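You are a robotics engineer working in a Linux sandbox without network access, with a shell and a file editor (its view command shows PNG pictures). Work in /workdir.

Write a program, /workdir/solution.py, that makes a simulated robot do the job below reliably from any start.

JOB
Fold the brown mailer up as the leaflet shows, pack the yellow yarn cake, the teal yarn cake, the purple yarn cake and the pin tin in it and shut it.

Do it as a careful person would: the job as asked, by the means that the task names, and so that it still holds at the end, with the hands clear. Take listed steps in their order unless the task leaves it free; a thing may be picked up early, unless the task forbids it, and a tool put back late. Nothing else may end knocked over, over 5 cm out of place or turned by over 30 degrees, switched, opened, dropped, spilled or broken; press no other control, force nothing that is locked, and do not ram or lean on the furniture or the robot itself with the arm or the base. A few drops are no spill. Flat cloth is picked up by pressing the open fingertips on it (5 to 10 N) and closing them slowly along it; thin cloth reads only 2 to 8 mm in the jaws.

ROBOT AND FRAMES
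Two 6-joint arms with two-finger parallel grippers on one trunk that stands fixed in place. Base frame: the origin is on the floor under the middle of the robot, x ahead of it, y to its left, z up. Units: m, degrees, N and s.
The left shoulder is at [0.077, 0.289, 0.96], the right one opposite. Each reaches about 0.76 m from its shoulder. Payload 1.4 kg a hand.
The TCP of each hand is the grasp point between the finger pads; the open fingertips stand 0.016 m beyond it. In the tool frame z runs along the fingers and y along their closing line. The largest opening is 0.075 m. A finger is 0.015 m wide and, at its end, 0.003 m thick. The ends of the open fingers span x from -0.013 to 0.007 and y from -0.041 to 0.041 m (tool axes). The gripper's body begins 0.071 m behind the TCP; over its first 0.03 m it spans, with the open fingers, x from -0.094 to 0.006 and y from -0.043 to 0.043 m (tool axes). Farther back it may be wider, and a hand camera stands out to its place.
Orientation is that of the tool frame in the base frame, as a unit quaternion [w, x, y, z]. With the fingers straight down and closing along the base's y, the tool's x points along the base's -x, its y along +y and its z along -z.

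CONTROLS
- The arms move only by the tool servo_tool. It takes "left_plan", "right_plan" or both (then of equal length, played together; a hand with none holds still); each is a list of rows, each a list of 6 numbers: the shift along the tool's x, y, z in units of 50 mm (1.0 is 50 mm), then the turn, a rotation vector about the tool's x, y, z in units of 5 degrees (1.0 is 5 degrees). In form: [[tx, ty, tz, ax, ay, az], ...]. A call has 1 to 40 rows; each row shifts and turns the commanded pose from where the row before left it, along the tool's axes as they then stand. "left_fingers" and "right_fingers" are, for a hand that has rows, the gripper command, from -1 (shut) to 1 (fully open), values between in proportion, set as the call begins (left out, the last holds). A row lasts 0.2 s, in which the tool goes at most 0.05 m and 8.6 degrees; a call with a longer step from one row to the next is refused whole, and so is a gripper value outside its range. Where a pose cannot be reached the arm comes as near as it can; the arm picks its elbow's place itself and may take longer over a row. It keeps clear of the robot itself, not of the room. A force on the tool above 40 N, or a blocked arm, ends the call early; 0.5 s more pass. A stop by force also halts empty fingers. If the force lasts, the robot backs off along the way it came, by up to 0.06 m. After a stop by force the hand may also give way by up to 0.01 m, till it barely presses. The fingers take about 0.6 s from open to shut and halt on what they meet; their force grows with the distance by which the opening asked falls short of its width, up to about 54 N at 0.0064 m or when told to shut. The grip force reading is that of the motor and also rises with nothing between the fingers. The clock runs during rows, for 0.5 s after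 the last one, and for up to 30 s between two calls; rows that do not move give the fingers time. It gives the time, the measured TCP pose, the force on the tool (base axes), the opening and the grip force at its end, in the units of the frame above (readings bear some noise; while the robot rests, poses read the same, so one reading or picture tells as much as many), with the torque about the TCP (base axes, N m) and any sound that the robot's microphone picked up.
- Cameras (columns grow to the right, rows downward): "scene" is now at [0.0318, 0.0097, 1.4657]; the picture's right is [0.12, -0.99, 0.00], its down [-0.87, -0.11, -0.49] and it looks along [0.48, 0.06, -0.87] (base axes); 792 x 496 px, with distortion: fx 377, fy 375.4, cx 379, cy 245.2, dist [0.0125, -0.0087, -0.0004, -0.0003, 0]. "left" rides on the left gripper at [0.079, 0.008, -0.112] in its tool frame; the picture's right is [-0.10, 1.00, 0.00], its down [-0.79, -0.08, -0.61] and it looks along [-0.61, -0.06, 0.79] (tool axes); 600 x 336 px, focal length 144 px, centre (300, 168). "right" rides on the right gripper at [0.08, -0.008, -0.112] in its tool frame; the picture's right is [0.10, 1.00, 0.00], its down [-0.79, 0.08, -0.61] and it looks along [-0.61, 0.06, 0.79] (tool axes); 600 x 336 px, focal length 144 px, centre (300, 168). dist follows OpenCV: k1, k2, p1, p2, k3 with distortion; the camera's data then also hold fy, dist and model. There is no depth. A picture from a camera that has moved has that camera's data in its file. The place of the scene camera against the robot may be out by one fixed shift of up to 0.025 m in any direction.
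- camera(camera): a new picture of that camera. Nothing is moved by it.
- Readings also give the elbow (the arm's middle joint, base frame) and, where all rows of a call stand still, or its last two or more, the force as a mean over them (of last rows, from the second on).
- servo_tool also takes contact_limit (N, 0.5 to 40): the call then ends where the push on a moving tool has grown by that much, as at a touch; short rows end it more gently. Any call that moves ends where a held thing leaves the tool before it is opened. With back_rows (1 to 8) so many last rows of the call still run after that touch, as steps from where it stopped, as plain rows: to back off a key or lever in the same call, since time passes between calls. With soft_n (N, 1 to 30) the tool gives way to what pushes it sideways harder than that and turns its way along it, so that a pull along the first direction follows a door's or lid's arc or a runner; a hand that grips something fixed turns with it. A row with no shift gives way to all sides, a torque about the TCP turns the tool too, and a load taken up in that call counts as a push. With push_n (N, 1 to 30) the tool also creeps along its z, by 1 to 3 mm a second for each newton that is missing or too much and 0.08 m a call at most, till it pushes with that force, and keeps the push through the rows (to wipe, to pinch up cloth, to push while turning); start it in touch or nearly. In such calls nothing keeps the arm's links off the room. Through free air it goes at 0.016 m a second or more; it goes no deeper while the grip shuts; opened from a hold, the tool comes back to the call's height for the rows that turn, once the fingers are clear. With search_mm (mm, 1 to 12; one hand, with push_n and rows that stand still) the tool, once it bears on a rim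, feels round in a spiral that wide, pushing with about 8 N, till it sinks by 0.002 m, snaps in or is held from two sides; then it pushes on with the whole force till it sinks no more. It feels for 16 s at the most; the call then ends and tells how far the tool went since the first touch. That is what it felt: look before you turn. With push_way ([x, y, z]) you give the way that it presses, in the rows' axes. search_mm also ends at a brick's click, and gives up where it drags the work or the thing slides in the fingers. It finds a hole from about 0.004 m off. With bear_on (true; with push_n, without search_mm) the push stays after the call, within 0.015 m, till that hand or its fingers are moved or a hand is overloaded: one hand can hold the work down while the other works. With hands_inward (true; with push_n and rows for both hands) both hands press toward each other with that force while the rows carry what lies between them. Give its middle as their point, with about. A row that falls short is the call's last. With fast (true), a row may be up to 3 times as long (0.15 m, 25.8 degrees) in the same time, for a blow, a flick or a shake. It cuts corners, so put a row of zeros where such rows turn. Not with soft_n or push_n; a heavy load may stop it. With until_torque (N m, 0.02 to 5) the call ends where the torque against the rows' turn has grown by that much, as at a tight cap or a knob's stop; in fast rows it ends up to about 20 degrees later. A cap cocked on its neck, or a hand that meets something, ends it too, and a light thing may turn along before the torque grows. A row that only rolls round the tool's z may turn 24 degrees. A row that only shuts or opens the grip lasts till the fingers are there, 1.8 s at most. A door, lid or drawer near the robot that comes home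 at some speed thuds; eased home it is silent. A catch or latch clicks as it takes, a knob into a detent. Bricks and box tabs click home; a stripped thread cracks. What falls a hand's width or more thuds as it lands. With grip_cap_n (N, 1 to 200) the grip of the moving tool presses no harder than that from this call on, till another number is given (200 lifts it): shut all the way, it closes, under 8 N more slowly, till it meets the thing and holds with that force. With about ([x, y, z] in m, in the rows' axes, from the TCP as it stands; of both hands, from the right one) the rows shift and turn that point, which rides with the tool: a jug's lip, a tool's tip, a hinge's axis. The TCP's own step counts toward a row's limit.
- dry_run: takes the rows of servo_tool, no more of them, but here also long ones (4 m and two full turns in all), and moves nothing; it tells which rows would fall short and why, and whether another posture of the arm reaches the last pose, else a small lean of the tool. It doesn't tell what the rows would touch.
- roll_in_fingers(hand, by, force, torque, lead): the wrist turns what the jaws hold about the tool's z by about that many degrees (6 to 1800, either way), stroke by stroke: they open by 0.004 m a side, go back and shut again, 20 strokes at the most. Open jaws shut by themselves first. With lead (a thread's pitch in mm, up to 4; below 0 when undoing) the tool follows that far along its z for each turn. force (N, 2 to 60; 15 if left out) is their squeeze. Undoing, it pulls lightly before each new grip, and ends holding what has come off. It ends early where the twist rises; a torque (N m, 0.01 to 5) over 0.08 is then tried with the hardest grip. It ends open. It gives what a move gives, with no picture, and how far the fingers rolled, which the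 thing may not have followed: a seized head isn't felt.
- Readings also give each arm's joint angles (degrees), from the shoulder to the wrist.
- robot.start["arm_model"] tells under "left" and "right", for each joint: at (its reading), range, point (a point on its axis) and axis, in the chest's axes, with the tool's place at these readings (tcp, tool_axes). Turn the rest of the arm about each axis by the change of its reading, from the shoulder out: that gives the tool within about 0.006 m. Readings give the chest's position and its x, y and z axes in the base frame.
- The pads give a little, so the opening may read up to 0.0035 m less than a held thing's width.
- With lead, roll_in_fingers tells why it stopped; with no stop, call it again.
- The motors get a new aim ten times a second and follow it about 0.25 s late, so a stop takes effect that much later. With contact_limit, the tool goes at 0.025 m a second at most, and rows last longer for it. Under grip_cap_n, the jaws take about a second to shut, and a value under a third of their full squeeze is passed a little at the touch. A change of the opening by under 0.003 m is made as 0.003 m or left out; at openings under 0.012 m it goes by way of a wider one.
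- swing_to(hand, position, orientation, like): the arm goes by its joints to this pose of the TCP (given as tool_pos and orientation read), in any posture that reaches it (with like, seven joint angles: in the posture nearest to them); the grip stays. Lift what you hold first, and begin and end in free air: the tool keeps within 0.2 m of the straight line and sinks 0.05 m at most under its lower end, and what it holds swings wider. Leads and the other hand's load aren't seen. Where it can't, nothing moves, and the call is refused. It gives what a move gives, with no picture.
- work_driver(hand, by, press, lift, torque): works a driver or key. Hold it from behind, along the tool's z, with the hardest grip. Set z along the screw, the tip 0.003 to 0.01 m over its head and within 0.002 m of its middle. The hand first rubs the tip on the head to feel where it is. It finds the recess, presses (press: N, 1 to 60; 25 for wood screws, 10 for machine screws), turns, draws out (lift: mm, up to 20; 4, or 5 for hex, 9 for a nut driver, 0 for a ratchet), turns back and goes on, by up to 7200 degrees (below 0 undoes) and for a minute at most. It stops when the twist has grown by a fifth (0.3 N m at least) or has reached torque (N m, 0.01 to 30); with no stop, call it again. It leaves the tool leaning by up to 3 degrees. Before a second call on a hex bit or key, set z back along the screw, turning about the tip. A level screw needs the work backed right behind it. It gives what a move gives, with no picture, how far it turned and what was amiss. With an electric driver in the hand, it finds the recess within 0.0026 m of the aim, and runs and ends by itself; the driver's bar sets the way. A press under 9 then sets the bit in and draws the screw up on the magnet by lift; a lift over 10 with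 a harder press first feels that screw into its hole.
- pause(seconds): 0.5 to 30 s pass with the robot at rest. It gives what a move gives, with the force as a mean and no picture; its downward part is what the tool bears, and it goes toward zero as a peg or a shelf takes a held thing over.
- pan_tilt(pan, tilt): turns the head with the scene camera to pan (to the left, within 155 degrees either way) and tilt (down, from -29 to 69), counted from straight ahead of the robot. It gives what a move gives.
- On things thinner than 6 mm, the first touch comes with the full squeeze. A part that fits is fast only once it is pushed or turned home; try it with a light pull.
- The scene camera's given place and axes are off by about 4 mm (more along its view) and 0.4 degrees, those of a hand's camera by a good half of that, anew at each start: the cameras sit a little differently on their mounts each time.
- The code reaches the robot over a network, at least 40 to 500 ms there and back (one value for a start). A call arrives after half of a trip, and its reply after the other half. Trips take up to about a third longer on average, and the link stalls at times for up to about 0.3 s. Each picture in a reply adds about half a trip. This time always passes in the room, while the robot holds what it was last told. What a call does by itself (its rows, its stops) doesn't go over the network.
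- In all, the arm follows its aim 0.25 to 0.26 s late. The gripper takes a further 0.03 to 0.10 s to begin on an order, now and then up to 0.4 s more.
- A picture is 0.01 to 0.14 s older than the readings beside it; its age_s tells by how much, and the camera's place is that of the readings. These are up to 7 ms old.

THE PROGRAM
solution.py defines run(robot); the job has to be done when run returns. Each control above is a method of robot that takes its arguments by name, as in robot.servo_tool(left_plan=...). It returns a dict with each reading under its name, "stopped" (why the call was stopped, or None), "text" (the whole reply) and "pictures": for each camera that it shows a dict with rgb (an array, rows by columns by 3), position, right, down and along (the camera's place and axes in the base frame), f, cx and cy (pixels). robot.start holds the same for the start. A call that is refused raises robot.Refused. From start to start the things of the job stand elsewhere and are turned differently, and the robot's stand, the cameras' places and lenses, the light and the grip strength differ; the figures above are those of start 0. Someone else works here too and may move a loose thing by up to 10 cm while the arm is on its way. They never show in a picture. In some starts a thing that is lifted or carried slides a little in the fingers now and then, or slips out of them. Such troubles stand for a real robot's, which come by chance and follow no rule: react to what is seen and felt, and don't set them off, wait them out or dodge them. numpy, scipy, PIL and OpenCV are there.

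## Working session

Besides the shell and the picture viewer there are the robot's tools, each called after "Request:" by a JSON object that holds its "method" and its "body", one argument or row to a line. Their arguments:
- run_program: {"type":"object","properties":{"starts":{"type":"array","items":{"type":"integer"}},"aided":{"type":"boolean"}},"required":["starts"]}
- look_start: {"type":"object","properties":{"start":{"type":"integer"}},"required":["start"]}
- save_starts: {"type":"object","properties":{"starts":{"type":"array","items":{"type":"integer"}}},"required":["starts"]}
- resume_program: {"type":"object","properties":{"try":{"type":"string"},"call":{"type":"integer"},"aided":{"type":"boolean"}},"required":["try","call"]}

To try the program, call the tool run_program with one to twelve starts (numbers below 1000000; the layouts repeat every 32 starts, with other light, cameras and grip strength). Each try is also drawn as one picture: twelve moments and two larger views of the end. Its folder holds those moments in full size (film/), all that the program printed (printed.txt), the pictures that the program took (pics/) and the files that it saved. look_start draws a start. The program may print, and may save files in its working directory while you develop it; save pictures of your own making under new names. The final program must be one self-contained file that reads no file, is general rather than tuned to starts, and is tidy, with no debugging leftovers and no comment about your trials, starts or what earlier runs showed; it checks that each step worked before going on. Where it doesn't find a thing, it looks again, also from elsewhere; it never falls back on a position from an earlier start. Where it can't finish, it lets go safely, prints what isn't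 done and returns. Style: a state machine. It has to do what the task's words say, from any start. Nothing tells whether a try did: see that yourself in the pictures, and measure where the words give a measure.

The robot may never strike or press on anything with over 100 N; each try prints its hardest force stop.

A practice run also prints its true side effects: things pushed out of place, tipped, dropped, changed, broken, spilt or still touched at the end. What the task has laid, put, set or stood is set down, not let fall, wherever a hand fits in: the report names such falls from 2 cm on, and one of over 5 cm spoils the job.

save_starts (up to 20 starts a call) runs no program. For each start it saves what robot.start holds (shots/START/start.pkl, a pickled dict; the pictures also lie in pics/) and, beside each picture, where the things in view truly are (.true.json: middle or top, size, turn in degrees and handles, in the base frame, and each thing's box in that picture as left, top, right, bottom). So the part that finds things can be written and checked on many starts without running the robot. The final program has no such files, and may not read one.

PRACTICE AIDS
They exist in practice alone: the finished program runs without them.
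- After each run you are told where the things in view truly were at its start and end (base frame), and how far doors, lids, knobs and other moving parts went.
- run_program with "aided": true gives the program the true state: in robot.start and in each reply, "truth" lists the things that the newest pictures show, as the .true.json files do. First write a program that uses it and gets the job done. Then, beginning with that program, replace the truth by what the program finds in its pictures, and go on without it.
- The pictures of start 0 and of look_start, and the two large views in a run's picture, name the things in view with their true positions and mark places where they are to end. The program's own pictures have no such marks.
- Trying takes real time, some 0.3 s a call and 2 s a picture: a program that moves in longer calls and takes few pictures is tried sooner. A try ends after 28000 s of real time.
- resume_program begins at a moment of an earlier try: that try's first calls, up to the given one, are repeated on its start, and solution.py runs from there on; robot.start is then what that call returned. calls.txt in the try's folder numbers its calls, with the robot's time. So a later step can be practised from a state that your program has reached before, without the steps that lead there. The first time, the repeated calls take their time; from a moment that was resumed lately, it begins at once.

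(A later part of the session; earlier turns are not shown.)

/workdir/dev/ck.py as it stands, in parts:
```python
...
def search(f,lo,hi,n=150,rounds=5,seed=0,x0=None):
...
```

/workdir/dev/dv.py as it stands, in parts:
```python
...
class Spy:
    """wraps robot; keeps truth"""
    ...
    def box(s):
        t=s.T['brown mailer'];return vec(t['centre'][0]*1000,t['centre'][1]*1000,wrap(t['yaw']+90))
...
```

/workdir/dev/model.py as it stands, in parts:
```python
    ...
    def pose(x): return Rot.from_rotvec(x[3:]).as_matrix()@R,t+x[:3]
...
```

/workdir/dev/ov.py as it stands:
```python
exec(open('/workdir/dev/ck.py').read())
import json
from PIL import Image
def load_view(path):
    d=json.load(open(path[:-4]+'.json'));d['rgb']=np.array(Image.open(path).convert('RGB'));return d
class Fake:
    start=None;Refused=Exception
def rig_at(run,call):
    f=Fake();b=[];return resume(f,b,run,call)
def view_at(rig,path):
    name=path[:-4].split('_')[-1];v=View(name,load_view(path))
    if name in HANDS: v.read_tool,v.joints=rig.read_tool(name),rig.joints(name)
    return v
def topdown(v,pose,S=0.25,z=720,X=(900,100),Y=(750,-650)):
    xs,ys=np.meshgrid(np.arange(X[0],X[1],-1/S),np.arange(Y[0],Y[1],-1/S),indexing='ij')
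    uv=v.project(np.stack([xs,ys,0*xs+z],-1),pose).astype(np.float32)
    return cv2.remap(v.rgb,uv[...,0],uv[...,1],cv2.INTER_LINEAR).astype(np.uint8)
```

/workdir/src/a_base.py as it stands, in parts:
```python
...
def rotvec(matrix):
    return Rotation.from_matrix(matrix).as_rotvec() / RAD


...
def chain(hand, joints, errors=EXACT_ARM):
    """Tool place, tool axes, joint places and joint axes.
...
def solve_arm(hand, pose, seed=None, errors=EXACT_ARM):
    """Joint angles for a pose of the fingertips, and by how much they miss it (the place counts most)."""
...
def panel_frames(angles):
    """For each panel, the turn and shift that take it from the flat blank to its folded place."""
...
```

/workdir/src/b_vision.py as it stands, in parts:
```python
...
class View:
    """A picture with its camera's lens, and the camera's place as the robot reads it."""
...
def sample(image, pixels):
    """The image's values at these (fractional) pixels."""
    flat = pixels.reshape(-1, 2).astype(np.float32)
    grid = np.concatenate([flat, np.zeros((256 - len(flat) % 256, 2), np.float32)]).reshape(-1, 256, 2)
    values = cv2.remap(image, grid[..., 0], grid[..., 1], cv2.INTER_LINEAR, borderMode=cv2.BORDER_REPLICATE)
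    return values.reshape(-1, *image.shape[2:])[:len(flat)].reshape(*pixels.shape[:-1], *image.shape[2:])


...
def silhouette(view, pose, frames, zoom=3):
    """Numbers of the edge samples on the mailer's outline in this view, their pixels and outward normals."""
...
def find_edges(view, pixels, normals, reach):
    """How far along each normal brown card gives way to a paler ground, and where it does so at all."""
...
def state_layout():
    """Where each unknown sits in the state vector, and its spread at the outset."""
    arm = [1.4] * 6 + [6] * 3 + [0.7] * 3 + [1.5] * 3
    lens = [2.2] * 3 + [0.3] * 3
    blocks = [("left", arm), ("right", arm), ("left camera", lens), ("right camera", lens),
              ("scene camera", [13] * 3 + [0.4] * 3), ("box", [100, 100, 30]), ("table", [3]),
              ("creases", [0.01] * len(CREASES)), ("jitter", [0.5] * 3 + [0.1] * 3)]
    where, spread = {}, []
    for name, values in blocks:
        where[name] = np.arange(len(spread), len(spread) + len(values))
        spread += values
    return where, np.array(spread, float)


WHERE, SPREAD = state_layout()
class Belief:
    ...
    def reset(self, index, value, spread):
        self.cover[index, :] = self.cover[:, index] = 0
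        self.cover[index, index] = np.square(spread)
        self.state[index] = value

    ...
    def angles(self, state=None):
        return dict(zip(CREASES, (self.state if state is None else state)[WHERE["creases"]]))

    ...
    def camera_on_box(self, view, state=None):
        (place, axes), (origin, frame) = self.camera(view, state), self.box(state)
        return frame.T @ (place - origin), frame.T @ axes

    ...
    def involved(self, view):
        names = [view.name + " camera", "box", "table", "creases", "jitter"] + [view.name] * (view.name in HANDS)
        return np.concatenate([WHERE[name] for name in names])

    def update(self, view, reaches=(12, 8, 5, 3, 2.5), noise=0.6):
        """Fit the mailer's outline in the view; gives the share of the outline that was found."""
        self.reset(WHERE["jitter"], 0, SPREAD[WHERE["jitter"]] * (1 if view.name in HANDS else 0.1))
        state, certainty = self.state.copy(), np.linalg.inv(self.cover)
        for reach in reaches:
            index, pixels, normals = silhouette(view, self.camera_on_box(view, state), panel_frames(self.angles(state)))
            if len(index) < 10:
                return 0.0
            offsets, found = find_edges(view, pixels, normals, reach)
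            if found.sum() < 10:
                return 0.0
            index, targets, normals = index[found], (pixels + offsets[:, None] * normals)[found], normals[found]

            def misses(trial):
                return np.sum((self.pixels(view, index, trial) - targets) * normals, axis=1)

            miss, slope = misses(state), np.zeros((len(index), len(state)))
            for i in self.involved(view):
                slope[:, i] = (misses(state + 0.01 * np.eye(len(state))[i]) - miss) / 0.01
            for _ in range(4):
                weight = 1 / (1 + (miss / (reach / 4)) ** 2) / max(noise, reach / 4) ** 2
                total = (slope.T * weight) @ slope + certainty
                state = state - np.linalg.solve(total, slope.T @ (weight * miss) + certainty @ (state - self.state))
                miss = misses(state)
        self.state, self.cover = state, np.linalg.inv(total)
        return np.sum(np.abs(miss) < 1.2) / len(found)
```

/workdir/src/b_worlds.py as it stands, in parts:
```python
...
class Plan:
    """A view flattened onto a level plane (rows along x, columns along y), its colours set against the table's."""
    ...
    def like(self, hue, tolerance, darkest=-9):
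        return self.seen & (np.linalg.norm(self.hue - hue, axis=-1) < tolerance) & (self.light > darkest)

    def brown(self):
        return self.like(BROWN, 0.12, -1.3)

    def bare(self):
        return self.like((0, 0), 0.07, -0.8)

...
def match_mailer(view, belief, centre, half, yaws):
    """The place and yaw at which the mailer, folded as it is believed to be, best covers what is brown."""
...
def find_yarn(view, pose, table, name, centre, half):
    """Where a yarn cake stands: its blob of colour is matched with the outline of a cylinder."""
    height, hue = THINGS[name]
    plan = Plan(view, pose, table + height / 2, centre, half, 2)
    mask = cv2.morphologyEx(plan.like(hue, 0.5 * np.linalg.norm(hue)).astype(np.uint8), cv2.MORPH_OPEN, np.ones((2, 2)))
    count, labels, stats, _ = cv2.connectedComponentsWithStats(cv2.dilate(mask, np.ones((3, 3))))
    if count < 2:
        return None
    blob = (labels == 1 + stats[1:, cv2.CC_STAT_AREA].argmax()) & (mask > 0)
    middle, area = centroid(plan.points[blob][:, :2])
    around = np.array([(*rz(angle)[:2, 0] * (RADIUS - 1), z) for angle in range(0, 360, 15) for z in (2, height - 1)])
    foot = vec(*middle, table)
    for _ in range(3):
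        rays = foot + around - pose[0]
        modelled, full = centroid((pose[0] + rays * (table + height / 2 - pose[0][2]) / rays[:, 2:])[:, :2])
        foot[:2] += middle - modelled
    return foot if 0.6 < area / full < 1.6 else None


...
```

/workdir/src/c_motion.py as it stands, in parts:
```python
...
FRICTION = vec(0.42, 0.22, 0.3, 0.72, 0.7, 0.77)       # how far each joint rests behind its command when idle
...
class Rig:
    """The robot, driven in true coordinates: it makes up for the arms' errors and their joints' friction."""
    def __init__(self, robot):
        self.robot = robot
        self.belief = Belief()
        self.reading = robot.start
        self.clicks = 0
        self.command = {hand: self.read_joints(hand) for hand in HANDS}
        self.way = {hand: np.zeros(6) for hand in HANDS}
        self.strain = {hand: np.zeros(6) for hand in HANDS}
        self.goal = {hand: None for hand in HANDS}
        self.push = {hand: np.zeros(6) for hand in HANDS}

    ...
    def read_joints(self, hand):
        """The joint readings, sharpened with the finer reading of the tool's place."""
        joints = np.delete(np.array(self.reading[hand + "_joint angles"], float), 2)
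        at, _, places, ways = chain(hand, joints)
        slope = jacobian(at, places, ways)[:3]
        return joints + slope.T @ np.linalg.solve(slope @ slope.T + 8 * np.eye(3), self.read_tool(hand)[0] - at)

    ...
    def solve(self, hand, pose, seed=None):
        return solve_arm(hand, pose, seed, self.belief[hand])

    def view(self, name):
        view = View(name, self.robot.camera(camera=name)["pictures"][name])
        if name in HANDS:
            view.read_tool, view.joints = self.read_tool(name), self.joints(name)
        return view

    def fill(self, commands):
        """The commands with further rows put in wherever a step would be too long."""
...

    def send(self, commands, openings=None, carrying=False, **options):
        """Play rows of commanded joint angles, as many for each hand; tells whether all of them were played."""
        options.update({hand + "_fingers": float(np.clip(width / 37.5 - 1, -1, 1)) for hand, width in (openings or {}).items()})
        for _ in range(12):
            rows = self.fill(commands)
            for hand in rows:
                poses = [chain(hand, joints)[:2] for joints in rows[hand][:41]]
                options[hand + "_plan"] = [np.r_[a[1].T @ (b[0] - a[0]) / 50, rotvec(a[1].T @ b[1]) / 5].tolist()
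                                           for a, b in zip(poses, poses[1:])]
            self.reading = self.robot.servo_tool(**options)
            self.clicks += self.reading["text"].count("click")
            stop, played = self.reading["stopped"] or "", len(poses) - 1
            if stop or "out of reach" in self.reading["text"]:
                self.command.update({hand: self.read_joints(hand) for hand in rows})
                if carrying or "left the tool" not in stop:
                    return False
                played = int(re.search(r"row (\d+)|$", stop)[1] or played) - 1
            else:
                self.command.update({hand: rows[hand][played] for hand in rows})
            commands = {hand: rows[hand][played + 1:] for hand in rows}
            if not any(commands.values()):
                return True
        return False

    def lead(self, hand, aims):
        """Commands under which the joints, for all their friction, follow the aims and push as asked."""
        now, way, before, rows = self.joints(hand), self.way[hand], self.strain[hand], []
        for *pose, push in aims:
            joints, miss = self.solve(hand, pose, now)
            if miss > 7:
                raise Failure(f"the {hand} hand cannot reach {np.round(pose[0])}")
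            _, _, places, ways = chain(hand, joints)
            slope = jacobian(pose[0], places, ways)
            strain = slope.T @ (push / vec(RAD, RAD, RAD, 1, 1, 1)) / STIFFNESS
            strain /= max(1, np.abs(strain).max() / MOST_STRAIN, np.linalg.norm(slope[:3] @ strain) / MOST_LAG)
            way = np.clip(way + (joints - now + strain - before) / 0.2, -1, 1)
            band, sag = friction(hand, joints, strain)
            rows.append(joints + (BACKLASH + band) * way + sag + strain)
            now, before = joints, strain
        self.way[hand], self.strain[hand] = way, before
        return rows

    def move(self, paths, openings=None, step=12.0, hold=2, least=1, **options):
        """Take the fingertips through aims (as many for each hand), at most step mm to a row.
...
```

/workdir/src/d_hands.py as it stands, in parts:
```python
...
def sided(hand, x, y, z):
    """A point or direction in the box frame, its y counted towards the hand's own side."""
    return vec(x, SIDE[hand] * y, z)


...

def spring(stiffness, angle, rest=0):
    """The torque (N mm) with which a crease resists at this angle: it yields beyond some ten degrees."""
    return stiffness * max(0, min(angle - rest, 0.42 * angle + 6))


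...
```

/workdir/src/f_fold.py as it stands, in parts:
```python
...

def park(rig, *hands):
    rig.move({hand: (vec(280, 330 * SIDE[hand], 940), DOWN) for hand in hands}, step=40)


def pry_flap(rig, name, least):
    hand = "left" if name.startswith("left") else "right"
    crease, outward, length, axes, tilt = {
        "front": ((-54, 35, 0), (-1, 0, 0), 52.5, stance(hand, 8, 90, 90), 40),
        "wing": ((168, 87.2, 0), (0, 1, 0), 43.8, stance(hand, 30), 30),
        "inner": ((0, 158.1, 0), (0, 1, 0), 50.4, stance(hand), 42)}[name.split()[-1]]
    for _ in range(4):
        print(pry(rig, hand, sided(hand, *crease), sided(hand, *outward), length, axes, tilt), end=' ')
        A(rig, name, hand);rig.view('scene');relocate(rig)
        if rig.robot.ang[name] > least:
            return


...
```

```bash
cd /workdir; python3 - <<'E'
import re
s=open('src/b_worlds.py').read()
s=s.replace("mask = cv2.morphologyEx(plan.like(hue, 0.5 * np.linalg.norm(hue)).astype(np.uint8), cv2.MORPH_OPEN, np.ones((2, 2)))","mask = cv2.medianBlur(plan.like(hue, 0.5 * np.linalg.norm(hue)).astype(np.uint8), 3)")
open('src/b_worlds.py','w').write(s)
s=open('src/c_motion.py').read()
a=s.index('    def send(');b=s.index('    def lead(')
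s=s[:a]+'''    def send(self, commands, openings=None, carrying=False, **options):
        """Play rows of commanded joint angles, as many for each hand; tells whether all of them were played.

        A stop sets both arms' commands back to where the arms are.  Unless a thing is being carried, the
        stop that reports a thing leaving the fingers is only card giving way, and the rows go on.
        """
        options.update({hand + "_fingers": float(np.clip(width / 37.5 - 1, -1, 1)) for hand, width in (openings or {}).items()})
        for _ in range(12):
            rows = self.fill(commands)
            for hand in rows:
                poses = [chain(hand, joints)[:2] for joints in rows[hand][:41]]
                options[hand + "_plan"] = [np.r_[a[1].T @ (b[0] - a[0]) / 50, rotvec(a[1].T @ b[1]) / 5].tolist()
                                           for a, b in zip(poses, poses[1:])]
            self.reading = self.robot.servo_tool(**options)
            self.clicks += self.reading["text"].count("click")
            stop, played = self.reading["stopped"] or "", len(poses) - 1
            if stop or "out of reach" in self.reading["text"]:
                holding = {hand: self.command[hand] for hand in HANDS if hand not in rows and self.push[hand].any()}
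                for hand in HANDS if stop else rows:
                    self.command[hand], self.exact[hand] = self.read_joints(hand), False
                if carrying or "left the tool" not in stop:
                    return False
                played = int(re.search(r"row (\\d+)|$", stop)[1] or played) - 1
                commands = {hand: rows[hand][played + 1:] for hand in rows}
                count = len(next(iter(commands.values())))
                commands.update({hand: [command] * count for hand, command in holding.items()})
            else:
                self.command.update({hand: rows[hand][played] for hand in rows})
                commands = {hand: rows[hand][played + 1:] for hand in rows}
            if not any(commands.values()):
                return True
        return False

    def swing(self, hand, pose):
        """Go by the joints to a pose in free air, after which the arm's command is known exactly."""
        joints = solve_arm(hand, pose)[0]
        self.reading = self.robot.swing_to(hand=hand, position=((pose[0] - pose[1] @ TIP) / 1000).tolist(),
                                           orientation=np.roll(Rotation.from_matrix(pose[1]).as_quat(), 1).tolist())
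        self.command[hand], self.exact[hand] = joints, True
        self.way[hand] = np.clip((joints - self.read_joints(hand)) / FRICTION, -1, 1)
        self.goal[hand], self.push[hand], self.strain[hand] = None, np.zeros(6), np.zeros(6)

'''+s[b:]
s=s.replace("        self.way = {","        self.exact = dict.fromkeys(HANDS, False)\n        self.way = {")
open('src/c_motion.py','w').write(s)
s=open('src/f_fold.py').read()
a=s.index('def park(');b=s.index('def pry_flap(')
s=s[:a]+s[b:]
open('src/f_fold.py','w').write(s)
s=open('src/d_hands.py').read()
s=s.replace('def spring(','''def park(rig, *hands):
    """Take the hands aside, out of the head camera's way."""
    poses = {hand: (sided(hand, 270, 390, 950), DOWN) for hand in hands}
    rig.move(poses, step=40, hold=0)
    for hand in hands:
        if not rig.exact[hand]:
            rig.swing(hand, poses[hand])


def spring(''')
open('src/d_hands.py','w').write(s)
E
cat > solution.py <<'E'
exec(open('/workdir/dev/dv.py').read())
GAZES=[((20,110,110),rz(-30)),((70,40,60),ry(-25)@rz(-70)),((-20,30,50),rx(-30)@rz(-90)),((30,140,55),rx(-30)),((60,20,50),rx(-25)@ry(-20)@rz(20)),((-20,60,60),ry(15)@rz(-20))]
@dev
def run(robot,box):
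    rig=Rig(Spy(robot));box.append(rig);b=rig.belief
    b.reset(WHERE['table'],720,1)
    park(rig,*HANDS)
    rig.reading=rig.robot.pan_tilt(pan=0,tilt=62)
    v=rig.view('scene');b.reset(WHERE['box'],(400,0,0),(100,100,30))
    p,sc=match_mailer(v,b,(420,-50),(240,320),range(-180,180,4))
    b.reset(WHERE['box'],p,(20,20,4));print(sc,b.update(v),b['box']-rig.robot.box())
    for h,s in SIDE.items():
        c=b.box()[0]+b.box()[1]@vec(50,0,0)-vec(50,0,0)
        c[0]=np.clip(c[0],310,420);c[1]=s*np.clip(s*c[1],-90,150)
        out=[]
        for p,R in GAZES:
            M=np.diag([1,s,1.]);rig.move({h:(c+M@p,M@R@M@DOWN)},{h:0},step=30,hold=3)
            out.append(round(float(b.update(rig.view(h),(25,16,10,6,4,2.5) if not out else (10,6,4,2.5))),2))
        print(h,out,b['box']-rig.robot.box())
        park(rig,h)
    rig.view('scene');rig.view('left');rig.view('right')
    pickle.dump(rig.robot.T,open('truth.pkl','wb'))
E
```

```text
(no output)
```

Request:
{"method": "run_program", "body": {
  "starts": [37,52,53,57],
  "aided": true
}}

```text
start 37: the program ran to its end; ended at 53 s after 34 calls; force stops 0; side effects: none; picture: runs/088_start37/film.png
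truly, at the start (base frame, m): brown mailer middle [0.305, 0.003, 0.721], turned -83.0 degrees; yellow yarn cake middle [0.519, -0.19, 0.734], turned 77.0 degrees; brown mailer inside top [0.309, 0.003, 0.723], turned -83.0 degrees; teal yarn cake middle [0.401, -0.26, 0.734], turned 45.0 degrees; purple yarn cake middle [0.265, 0.35, 0.734], turned -54.0 degrees; pin tin middle [0.317, 0.266, 0.73], turned 155.0 degrees; brown mailer left wall top middle [0.285, 0.156, 0.721], turned to 0.0 degrees (shut 90.0, open 0.0); brown mailer left inner wall middle [0.282, 0.185, 0.721], turned to 0.0 degrees (shut 90.0, open 0.0); brown mailer left outer wall middle [0.289, 0.127, 0.721], turned to -0.0 degrees (shut 90.0, open 0.0); brown mailer right front ear middle [0.241, -0.125, 0.721], turned to -0.0 degrees (shut 90.0, open 0.0); brown mailer front wall middle [0.225, -0.008, 0.721], turned to 0.0 degrees (shut 90.0, open 0.0); brown mailer left back ear middle [0.369, 0.13, 0.721], turned to 0.0 degrees (shut 90.0, open 0.0); brown mailer right outer wall middle [0.321, -0.121, 0.721], turned to -0.0 degrees (shut 90.0, open 0.0); brown mailer left front ear middle [0.212, 0.11, 0.721], turned to -0.0 degrees (shut 90.0, open 0.0); brown mailer right wall top middle [0.325, -0.151, 0.721], turned to 0.0 degrees (shut 90.0, open 0.0); brown mailer right inner wall middle [0.328, -0.18, 0.721], turned to 0.0 degrees (shut 90.0, open 0.0)
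truly, at the end (base frame, m): brown mailer middle [0.305, 0.003, 0.721], turned -83.0 degrees; yellow yarn cake middle [0.519, -0.19, 0.734], turned 77.0 degrees; brown mailer inside top [0.309, 0.003, 0.723], turned -83.0 degrees; teal yarn cake middle [0.401, -0.26, 0.734], turned 45.0 degrees; purple yarn cake middle [0.265, 0.35, 0.734], turned -54.0 degrees; pin tin middle [0.317, 0.266, 0.73], turned 155.0 degrees; brown mailer left inner wall middle [0.282, 0.185, 0.721], turned to 0.0 degrees (shut 90.0, open 0.0); brown mailer right inner wall middle [0.328, -0.18, 0.721], turned to 0.0 degrees (shut 90.0, open 0.0); leaflet middle [0.574, 0.417, 0.853], turned -73.0 degrees; brown mailer left wall top middle [0.285, 0.156, 0.721], turned to 0.0 degrees (shut 90.0, open 0.0); brown mailer right wall top middle [0.325, -0.151, 0.721], turned to 0.0 degrees (shut 90.0, open 0.0); brown mailer right front ear middle [0.241, -0.125, 0.721], turned to -0.0 degrees (shut 90.0, open 0.0); brown mailer left outer wall middle [0.289, 0.127, 0.721], turned to -0.0 degrees (shut 90.0, open 0.0); brown mailer right outer wall middle [0.321, -0.121, 0.721], turned to -0.0 degrees (shut 90.0, open 0.0); brown mailer left back ear middle [0.369, 0.13, 0.721], turned to 0.0 degrees (shut 90.0, open 0.0); brown mailer left front ear middle [0.212, 0.11, 0.721], turned to -0.0 degrees (shut 90.0, open 0.0)
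truly, parts that move: brown mailer left wall top turns from 90 (shut) to 0 (open) degrees: 0 at the start, 0 to 0 on the way, 0 at the end; brown mailer left inner wall turns from 90 (shut) to 0 (open) degrees: 0 at the start, 0 to 0 on the way, 0 at the end; brown mailer left outer wall turns from 90 (shut) to 0 (open) degrees: -0 at the start, -0 to -0 on the way, -0 at the end; brown mailer right front ear turns from 90 (shut) to 0 (open) degrees: -0 at the start, -0 to -0 on the way, -0 at the end; brown mailer front wall turns from 90 (shut) to 0 (open) degrees: 0 at the start, 0 to 0 on the way, 0 at the end; brown mailer left back ear turns from 90 (shut) to 0 (open) degrees: 0 at the start, 0 to 0 on the way, 0 at the end; brown mailer right outer wall turns from 90 (shut) to 0 (open) degrees: -0 at the start, -0 to -0 on the way, -0 at the end; brown mailer left front ear turns from 90 (shut) to 0 (open) degrees: -0 at the start, -0 to -0 on the way, -0 at the end
0.8865567 0.90625 [ 11.9 -19.4  -0.1]
left [0.82, 0.7, 0.83, 0.74, 0.83, 0.72] [ 1.5 -5.  -0. ]
right [0.79, 0.71, 0.84, 0.74, 0.74, 0.68] [ 3.2 -3.8  0. ]
END call 34

start 52: the program ran to its end; ended at 63 s after 34 calls; force stops 0; side effects: none; picture: runs/088_start52/film.png
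truly, at the start (base frame, m): brown mailer middle [0.325, 0.073, 0.721], turned -91.0 degrees; yellow yarn cake middle [0.495, -0.13, 0.734], turned 22.0 degrees; brown mailer inside top [0.329, 0.073, 0.723], turned -91.0 degrees; teal yarn cake middle [0.397, -0.204, 0.734], turned 109.0 degrees; purple yarn cake middle [0.315, 0.455, 0.734], turned 167.0 degrees; pin tin middle [0.234, 0.271, 0.73], turned -61.0 degrees; brown mailer right front ear middle [0.243, -0.044, 0.721], turned to -0.0 degrees (shut 90.0, open 0.0); brown mailer right outer wall middle [0.322, -0.052, 0.721], turned to -0.0 degrees (shut 90.0, open 0.0); brown mailer right wall top middle [0.321, -0.082, 0.721], turned to 0.0 degrees (shut 90.0, open 0.0); brown mailer right inner wall middle [0.32, -0.111, 0.721], turned to 0.0 degrees (shut 90.0, open 0.0); brown mailer front wall middle [0.245, 0.075, 0.721], turned to 0.0 degrees (shut 90.0, open 0.0); brown mailer left wall top middle [0.329, 0.228, 0.721], turned to 0.0 degrees (shut 90.0, open 0.0); brown mailer left outer wall middle [0.328, 0.198, 0.721], turned to -0.0 degrees (shut 90.0, open 0.0); brown mailer left inner wall middle [0.329, 0.257, 0.721], turned to 0.0 degrees (shut 90.0, open 0.0); brown mailer right back ear middle [0.401, -0.048, 0.721], turned to 0.0 degrees (shut 90.0, open 0.0); brown mailer left back ear middle [0.407, 0.189, 0.721], turned to 0.0 degrees (shut 90.0, open 0.0)
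truly, at the end (base frame, m): brown mailer middle [0.325, 0.073, 0.721], turned -91.0 degrees; yellow yarn cake middle [0.495, -0.13, 0.734], turned 22.0 degrees; brown mailer inside top [0.329, 0.073, 0.723], turned -91.0 degrees; teal yarn cake middle [0.397, -0.204, 0.734], turned 109.0 degrees; purple yarn cake middle [0.315, 0.455, 0.734], turned 167.0 degrees; pin tin middle [0.234, 0.271, 0.73], turned -61.0 degrees; brown mailer left inner wall middle [0.329, 0.257, 0.721], turned to 0.0 degrees (shut 90.0, open 0.0); brown mailer left wall top middle [0.329, 0.228, 0.721], turned to 0.0 degrees (shut 90.0, open 0.0); brown mailer left outer wall middle [0.328, 0.198, 0.721], turned to -0.0 degrees (shut 90.0, open 0.0); brown mailer left front ear middle [0.249, 0.193, 0.721], turned to -0.0 degrees (shut 90.0, open 0.0); brown mailer left back ear middle [0.407, 0.189, 0.721], turned to 0.0 degrees (shut 90.0, open 0.0); leaflet middle [0.611, 0.394, 0.853], turned -83.0 degrees; brown mailer right inner wall middle [0.32, -0.111, 0.721], turned to 0.0 degrees (shut 90.0, open 0.0); brown mailer left lid wing middle [0.488, 0.175, 0.721], turned to 0.0 degrees (shut 90.0, open 0.0); brown mailer right wall top middle [0.321, -0.082, 0.721], turned to 0.0 degrees (shut 90.0, open 0.0); brown mailer front wall middle [0.245, 0.075, 0.721], turned to 0.0 degrees (shut 90.0, open 0.0)
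truly, parts that move: brown mailer right front ear turns from 90 (shut) to 0 (open) degrees: -0 at the start, -0 to -0 on the way, -0 at the end; brown mailer right outer wall turns from 90 (shut) to 0 (open) degrees: -0 at the start, -0 to -0 on the way, -0 at the end; brown mailer right wall top turns from 90 (shut) to 0 (open) degrees: 0 at the start, 0 to 0 on the way, 0 at the end; brown mailer right inner wall turns from 90 (shut) to 0 (open) degrees: 0 at the start, 0 to 0 on the way, 0 at the end; brown mailer front wall turns from 90 (shut) to 0 (open) degrees: 0 at the start, 0 to 0 on the way, 0 at the end; brown mailer left wall top turns from 90 (shut) to 0 (open) degrees: 0 at the start, 0 to 0 on the way, 0 at the end; brown mailer left outer wall turns from 90 (shut) to 0 (open) degrees: -0 at the start, -0 to -0 on the way, -0 at the end; brown mailer left inner wall turns from 90 (shut) to 0 (open) degrees: 0 at the start, 0 to 0 on the way, 0 at the end
0.93915844 0.993127147766323 [-11.6  -5.7  -0.2]
left [0.77, 0.68, 0.85, 0.67, 0.75, 0.67] [-13.7  -0.2  -0.3]
right [0.8, 0.68, 0.86, 0.71, 0.74, 0.66] [-6.9  1.4  0. ]
END call 34

start 53: the program ran to its end; ended at 23 s after 15 calls; force stops 0; side effects: none; picture: runs/088_start53/film.png
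truly, at the start (base frame, m): brown mailer middle [0.438, -0.264, 0.721], turned -15.0 degrees; yellow yarn cake middle [0.37, -0.434, 0.734], turned 167.0 degrees; brown mailer inside top [0.44, -0.26, 0.723], turned -15.0 degrees; teal yarn cake middle [0.577, -0.458, 0.734], turned 64.0 degrees; purple yarn cake middle [0.356, 0.023, 0.734], turned -97.0 degrees; pin tin middle [0.33, 0.092, 0.73], turned -118.0 degrees; brown mailer left lid wing middle [0.378, -0.081, 0.721], turned to 0.0 degrees (shut 90.0, open 0.0); brown mailer left back ear middle [0.345, -0.157, 0.721], turned to 0.0 degrees (shut 90.0, open 0.0); brown mailer left inner wall middle [0.261, -0.216, 0.721], turned to -0.0 degrees (shut 90.0, open 0.0); brown mailer left wall top middle [0.289, -0.223, 0.721], turned to -0.0 degrees (shut 90.0, open 0.0); brown mailer left front ear middle [0.303, -0.309, 0.721], turned to -0.0 degrees (shut 90.0, open 0.0); brown mailer left outer wall middle [0.318, -0.231, 0.721], turned to -0.0 degrees (shut 90.0, open 0.0); brown mailer lid middle [0.48, -0.11, 0.721], turned to -0.0 degrees (shut 90.0, open 0.0); brown mailer tuck flap middle [0.5, -0.037, 0.721], turned to -0.0 degrees (shut 90.0, open 0.0); brown mailer front wall middle [0.417, -0.341, 0.721], turned to 0.0 degrees (shut 90.0, open 0.0); brown mailer back wall middle [0.46, -0.186, 0.721], turned to -0.0 degrees (shut 90.0, open 0.0)
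truly, at the end (base frame, m): brown mailer middle [0.438, -0.264, 0.721], turned -15.0 degrees; yellow yarn cake middle [0.37, -0.434, 0.734], turned 167.0 degrees; brown mailer inside top [0.44, -0.26, 0.723], turned -15.0 degrees; teal yarn cake middle [0.577, -0.458, 0.734], turned 64.0 degrees; purple yarn cake middle [0.356, 0.023, 0.734], turned -97.0 degrees; pin tin middle [0.33, 0.092, 0.73], turned -118.0 degrees; brown mailer lid middle [0.48, -0.11, 0.721], turned to -0.0 degrees (shut 90.0, open 0.0); brown mailer tuck flap middle [0.5, -0.037, 0.721], turned to -0.0 degrees (shut 90.0, open 0.0); brown mailer left lid wing middle [0.378, -0.081, 0.721], turned to 0.0 degrees (shut 90.0, open 0.0); brown mailer back wall middle [0.46, -0.186, 0.721], turned to -0.0 degrees (shut 90.0, open 0.0); brown mailer left back ear middle [0.345, -0.157, 0.721], turned to 0.0 degrees (shut 90.0, open 0.0); brown mailer right lid wing middle [0.583, -0.137, 0.721], turned to 0.0 degrees (shut 90.0, open 0.0); brown mailer right back ear middle [0.574, -0.219, 0.721], turned to 0.0 degrees (shut 90.0, open 0.0); brown mailer left outer wall middle [0.318, -0.231, 0.721], turned to -0.0 degrees (shut 90.0, open 0.0); brown mailer left wall top middle [0.289, -0.223, 0.721], turned to -0.0 degrees (shut 90.0, open 0.0); brown mailer left inner wall middle [0.261, -0.216, 0.721], turned to -0.0 degrees (shut 90.0, open 0.0)
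truly, parts that move: brown mailer left lid wing turns from 90 (shut) to 0 (open) degrees: 0 at the start, 0 to 0 on the way, 0 at the end; brown mailer left back ear turns from 90 (shut) to 0 (open) degrees: 0 at the start, 0 to 0 on the way, 0 at the end; brown mailer left inner wall turns from 90 (shut) to 0 (open) degrees: -0 at the start, -0 to -0 on the way, -0 at the end; brown mailer left wall top turns from 90 (shut) to 0 (open) degrees: -0 at the start, -0 to -0 on the way, -0 at the end; brown mailer left front ear turns from 90 (shut) to 0 (open) degrees: -0 at the start, -0 to -0 on the way, -0 at the end; brown mailer left outer wall turns from 90 (shut) to 0 (open) degrees: -0 at the start, -0 to -0 on the way, -0 at the end; brown mailer lid turns from 90 (shut) to 0 (open) degrees: -0 at the start, -0 to -0 on the way, -0 at the end; brown mailer tuck flap turns from 90 (shut) to 0 (open) degrees: -0 at the start, -0 to -0 on the way, -0 at the end
0.9022037 0.9623287671232876 [-12.2   7.7  -0.4]
FAILURE the left hand cannot reach [378. -34. 779.]
END call 15

start 57: the program ran to its end; ended at 50 s after 34 calls; force stops 0; side effects: none; picture: runs/088_start57/film.png
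truly, at the start (base frame, m): brown mailer middle [0.364, -0.082, 0.721], turned 45.0 degrees; yellow yarn cake middle [0.229, -0.279, 0.734], turned 113.0 degrees; brown mailer inside top [0.361, -0.08, 0.723], turned 45.0 degrees; teal yarn cake middle [0.301, -0.307, 0.734], turned 171.0 degrees; purple yarn cake middle [0.38, 0.212, 0.734], turned -26.0 degrees; pin tin middle [0.254, 0.207, 0.73], turned -82.0 degrees; brown mailer left front ear middle [0.335, -0.222, 0.721], turned to -0.0 degrees (shut 90.0, open 0.0); brown mailer left wall top middle [0.254, -0.192, 0.721], turned to 0.0 degrees (shut 90.0, open 0.0); brown mailer left outer wall middle [0.275, -0.17, 0.721], turned to -0.0 degrees (shut 90.0, open 0.0); brown mailer left inner wall middle [0.233, -0.212, 0.721], turned to 0.0 degrees (shut 90.0, open 0.0); brown mailer front wall middle [0.42, -0.139, 0.721], turned to 0.0 degrees (shut 90.0, open 0.0); brown mailer lid middle [0.251, 0.031, 0.721], turned to -0.0 degrees (shut 90.0, open 0.0); brown mailer tuck flap middle [0.198, 0.084, 0.721], turned to -0.0 degrees (shut 90.0, open 0.0); brown mailer right lid wing middle [0.326, 0.106, 0.721], turned to 0.0 degrees (shut 90.0, open 0.0); brown mailer back wall middle [0.307, -0.025, 0.721], turned to -0.0 degrees (shut 90.0, open 0.0); brown mailer left back ear middle [0.224, -0.11, 0.721], turned to 0.0 degrees (shut 90.0, open 0.0)
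truly, at the end (base frame, m): brown mailer middle [0.364, -0.082, 0.721], turned 45.0 degrees; yellow yarn cake middle [0.229, -0.279, 0.734], turned 113.0 degrees; brown mailer inside top [0.361, -0.08, 0.723], turned 45.0 degrees; teal yarn cake middle [0.301, -0.307, 0.734], turned 171.0 degrees; purple yarn cake middle [0.38, 0.212, 0.734], turned -26.0 degrees; pin tin middle [0.254, 0.207, 0.73], turned -82.0 degrees; brown mailer left front ear middle [0.335, -0.222, 0.721], turned to -0.0 degrees (shut 90.0, open 0.0); brown mailer left inner wall middle [0.233, -0.212, 0.721], turned to 0.0 degrees (shut 90.0, open 0.0); brown mailer left wall top middle [0.254, -0.192, 0.721], turned to 0.0 degrees (shut 90.0, open 0.0); brown mailer left outer wall middle [0.275, -0.17, 0.721], turned to -0.0 degrees (shut 90.0, open 0.0); leaflet middle [0.593, 0.399, 0.853], turned -83.0 degrees; brown mailer left back ear middle [0.224, -0.11, 0.721], turned to 0.0 degrees (shut 90.0, open 0.0); brown mailer right lid wing middle [0.326, 0.106, 0.721], turned to 0.0 degrees (shut 90.0, open 0.0); brown mailer front wall middle [0.42, -0.139, 0.721], turned to 0.0 degrees (shut 90.0, open 0.0); brown mailer tuck flap middle [0.198, 0.084, 0.721], turned to -0.0 degrees (shut 90.0, open 0.0); brown mailer lid middle [0.251, 0.031, 0.721], turned to -0.0 degrees (shut 90.0, open 0.0)
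truly, parts that move: brown mailer left front ear turns from 90 (shut) to 0 (open) degrees: -0 at the start, -0 to -0 on the way, -0 at the end; brown mailer left wall top turns from 90 (shut) to 0 (open) degrees: 0 at the start, 0 to 0 on the way, 0 at the end; brown mailer left outer wall turns from 90 (shut) to 0 (open) degrees: -0 at the start, -0 to -0 on the way, -0 at the end; brown mailer left inner wall turns from 90 (shut) to 0 (open) degrees: 0 at the start, 0 to 0 on the way, 0 at the end; brown mailer front wall turns from 90 (shut) to 0 (open) degrees: 0 at the start, 0 to 0 on the way, 0 at the end; brown mailer lid turns from 90 (shut) to 0 (open) degrees: -0 at the start, -0 to -0 on the way, -0 at the end; brown mailer tuck flap turns from 90 (shut) to 0 (open) degrees: -0 at the start, -0 to -0 on the way, -0 at the end; brown mailer right lid wing turns from 90 (shut) to 0 (open) degrees: 0 at the start, 0 to 0 on the way, 0 at the end
0.82282054 0.7747440273037542 [ 3.8 13.6 -0.3]
left [0.78, 0.76, 0.74, 0.64, 0.77, 0.68] [17.5  7.6 -0.4]
right [0.77, 0.65, 0.78, 0.82, 0.77, 0.66] [ 5.6  1.2 -0.8]
END call 34
```

```bash
cd /workdir; ls runs/088_start37/pics | head -8; cat > /tmp/a.py <<'E'
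exec(open('/workdir/dev/ov.py').read())
ims=[];tds=[]
for s in (37,52,53,57):
    f=sorted(glob.glob(f'runs/088_start{s}/pics/*scene.png'))[0];v=View('scene',load_view(f))
    P=Plan(v,v.read_pose,720,(500,0),(380,640),2)
    a=sample(v.rgb,P.pixels).astype(np.uint8)[::-1,::-1]
    c=(a*.3).astype(np.uint8);c[P.bare()[::-1,::-1]]=(200,200,200);c[P.brown()[::-1,::-1]]=(200,100,0)
    tds.append(np.hstack([a,c]))
Image.fromarray(np.vstack(tds)).save('dev/m.png')
E
python3 /tmp/a.py
```

```text
000_left.json
000_left.png
000_right.json
000_right.png
000_scene.json
000_scene.png
006_scene.json
006_scene.png
```

View /workdir/dev/m.png

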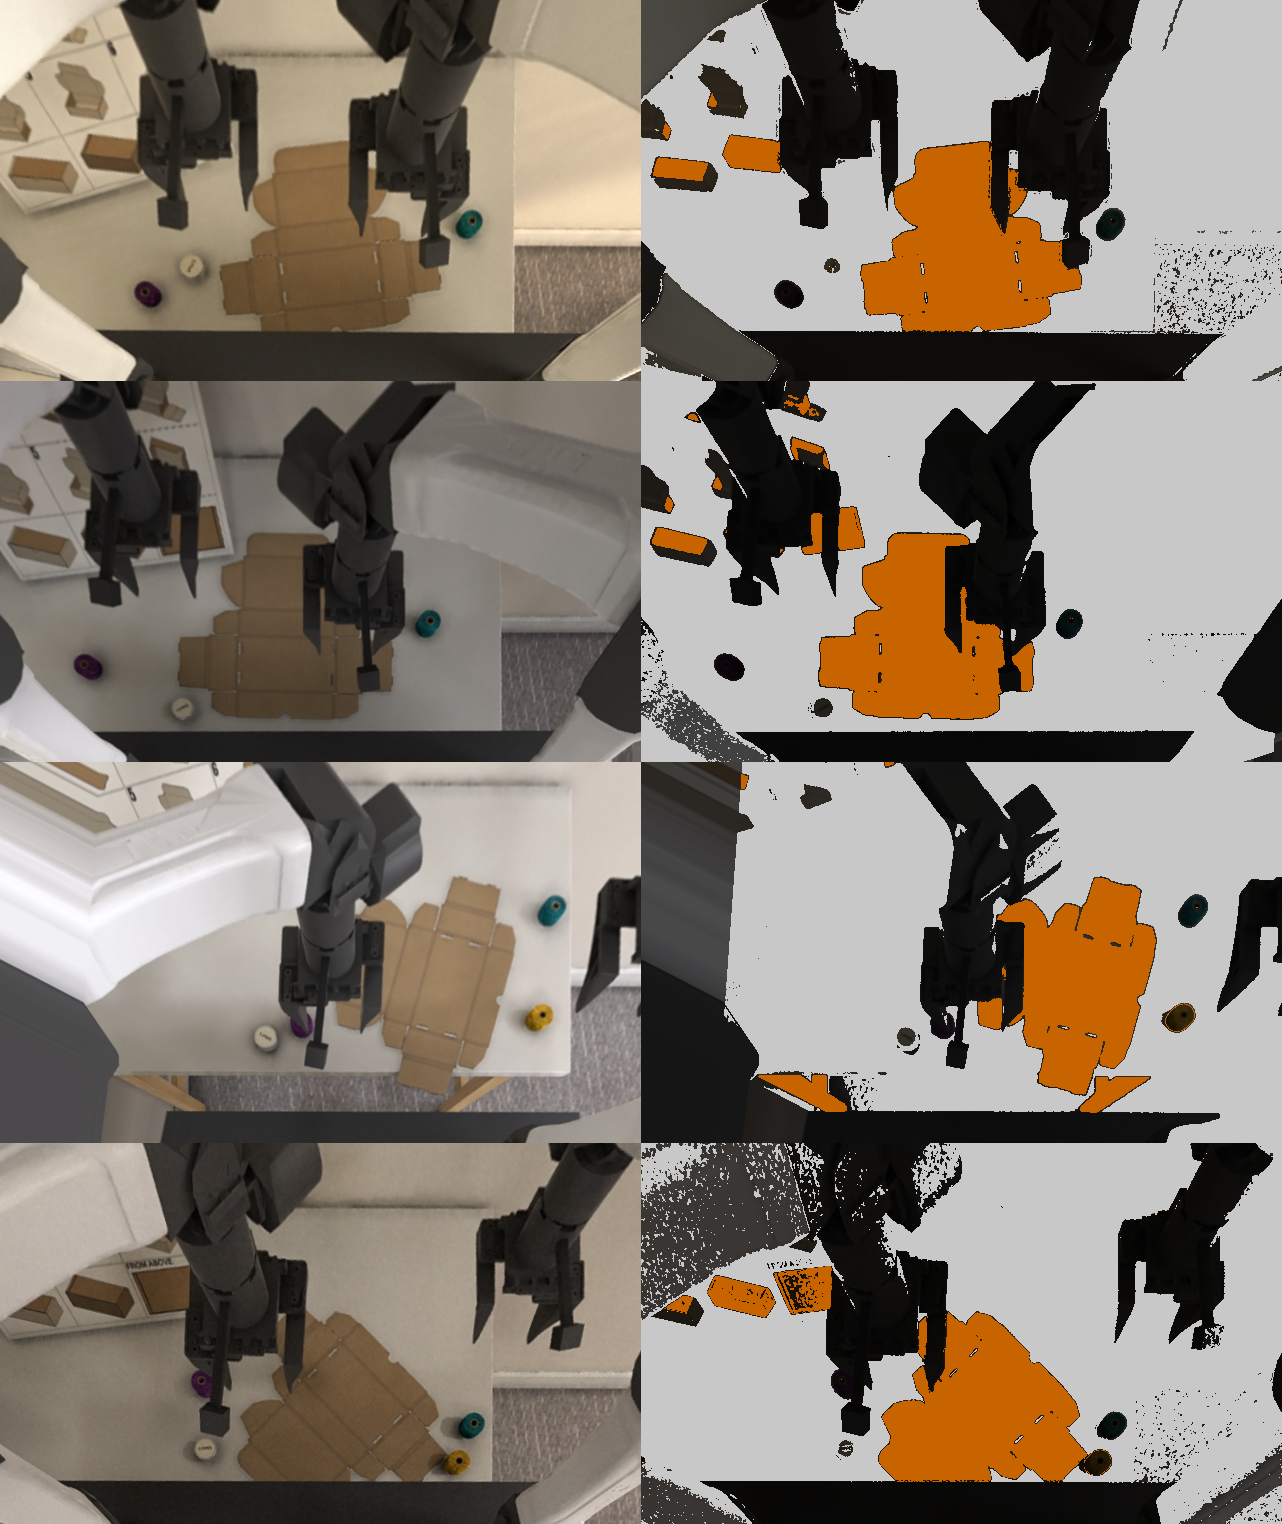

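```bash
cd /workdir; sed -i 's/scene.png.))\[0\]/scene.png'"'"'))[1]/; s/Image.fromarray(np.vstack(tds))/Image.fromarray(np.vstack([np.hstack([t[:,:641] for t in tds[:2]]),np.hstack([t[:,:641] for t in tds[2:]])]))/' /tmp/a.py; python3 /tmp/a.py
```

```text
(no output)
```

View /workdir/dev/m.png

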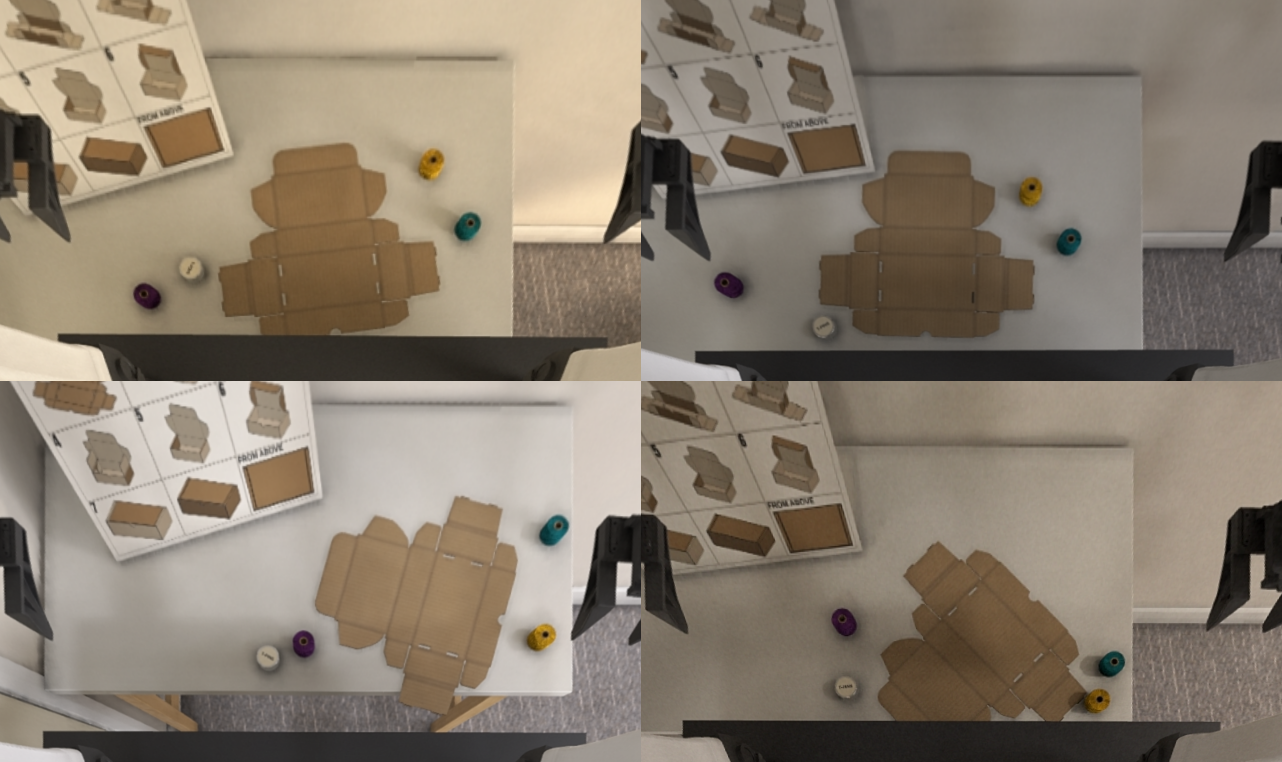

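```bash
cd /workdir; python3 - <<'E'
s=open('src/b_vision.py').read()
a=s.index('    def update(')
s=s[:a]+'''    def slopes(self, view, index, normals, state):
        """How far each of these edge samples moves along its normal for a step of each unknown (pixels)."""
        pixels, slope = self.pixels(view, index, state), np.zeros((len(index), len(state)))
        for i in self.involved(view):
            moved = self.pixels(view, index, state + 0.01 * np.eye(len(state))[i]) - pixels
            slope[:, i] = np.sum(moved * normals, axis=1) / 0.01
        return slope

    def outline(self, view, state):
        return silhouette(view, self.camera_on_box(view, state), panel_frames(self.angles(state)))

    def update(self, view, noise=0.6, least=0.3):
        """Fit the mailer's outline in the view; gives the share of it that was found, which must reach least."""
        self.reset(WHERE["jitter"], 0, SPREAD[WHERE["jitter"]] * (1 if view.name in HANDS else 0.1))
        state, certainty = self.state.copy(), np.linalg.inv(self.cover)
        index, _, normals = self.outline(view, state)
        if len(index) < 10:
            return 0.0
        slope = self.slopes(view, index, normals, state)
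        widest = np.clip(2.5 * np.sqrt(np.percentile(np.sum(slope @ self.cover * slope, axis=1), 90)), 6, 28)
        for reach in np.geomspace(widest, 2.5, 4 + int(widest / 8)):
            index, pixels, normals = self.outline(view, state)
            if len(index) < 10:
                return 0.0
            offsets, found = find_edges(view, pixels, normals, reach)
            if found.sum() < 10:
                return 0.0
            index, targets, normals = index[found], (pixels + offsets[:, None] * normals)[found], normals[found]
            miss, slope = -offsets[found], self.slopes(view, index, normals, state)
            for _ in range(4):
                weight = 1 / (1 + (miss / (reach / 4)) ** 2) / max(noise, reach / 4) ** 2
                total = (slope.T * weight) @ slope + certainty
                state = state - np.linalg.solve(total, slope.T @ (weight * miss) + certainty @ (state - self.state))
                miss = np.sum((self.pixels(view, index, state) - targets) * normals, axis=1)
        share = np.sum(np.abs(miss) < 1.2) / len(found)
        if share >= least:
            self.state, self.cover = state, np.linalg.inv(total)
        return share
'''
s=s.replace('("table", [3])','("table", [1])')
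open('src/b_vision.py','w').write(s)
s=open('src/d_hands.py').read()
s=s.replace("sided(hand, 270, 390, 950)","sided(hand, 270, 400, 950)")
open('src/d_hands.py','w').write(s)
E
cat > src/d_looks.py <<'E'


# ---------------------------------------------------------------- looking

GAZES = [((20, 110, 110), rz(-30)), ((70, 40, 60), ry(-25) @ rz(-70)), ((-20, 30, 55), rx(-30) @ rz(-90)),
         ((30, 140, 55), rx(-30)), ((60, 20, 55), rx(-25) @ ry(-20) @ rz(20)), ((-20, 60, 60), ry(15) @ rz(-20))]


def reaches(rig, hand, poses):
    """Whether the hand gets to all these poses without stretching its arm to the utmost."""
    return all(miss < 1 and joints[2] > 42 for joints, miss in (rig.solve(hand, pose) for pose in poses))


def calibrate(rig, hand):
    """Look at the flat blank in several postures of the arm, which shows the arm's errors."""
    origin, frame = rig.belief.box()
    anchor, mirror = origin + frame @ vec(50, 0, 0) - vec(50, 0, 0), np.diag([1.0, SIDE[hand], 1.0])
    anchor[0] = np.clip(anchor[0], 320, 400)
    for _ in range(20):
        poses = [(anchor + mirror @ place, mirror @ axes @ mirror @ DOWN) for place, axes in GAZES]
        if reaches(rig, hand, poses):
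            break
        anchor += sided(hand, -3, 15, 0)
    shares = []
    for pose in poses:
        rig.move({hand: pose}, {hand: 0}, step=30, hold=3)
        shares.append(rig.belief.update(rig.view(hand)))
    park(rig, hand)
    return shares
E
cat > solution.py <<'E'
exec(open('/workdir/dev/dv.py').read())
@dev
def run(robot,box):
    rig=Rig(Spy(robot));box.append(rig);b=rig.belief
    park(rig,*HANDS)
    rig.reading=rig.robot.pan_tilt(pan=0,tilt=62)
    v=rig.view('scene');b.reset(WHERE['box'],(400,0,0),(100,100,30))
    p,sc=match_mailer(v,b,(420,-50),(240,320),range(-180,180,4))
    b.reset(WHERE['box'],p,(20,20,4));b.update(v)
    o=[np.round(calibrate(rig,h),1).min() for h in HANDS]
    print(o,b['box']-rig.robot.box())
    rig.view('scene');rig.view('left');rig.view('right')
    pickle.dump(rig.robot.T,open('truth.pkl','wb'))
    rig.robot.pan_tilt(pan=-150,tilt=-20)
E
```

```text
(no output)
```

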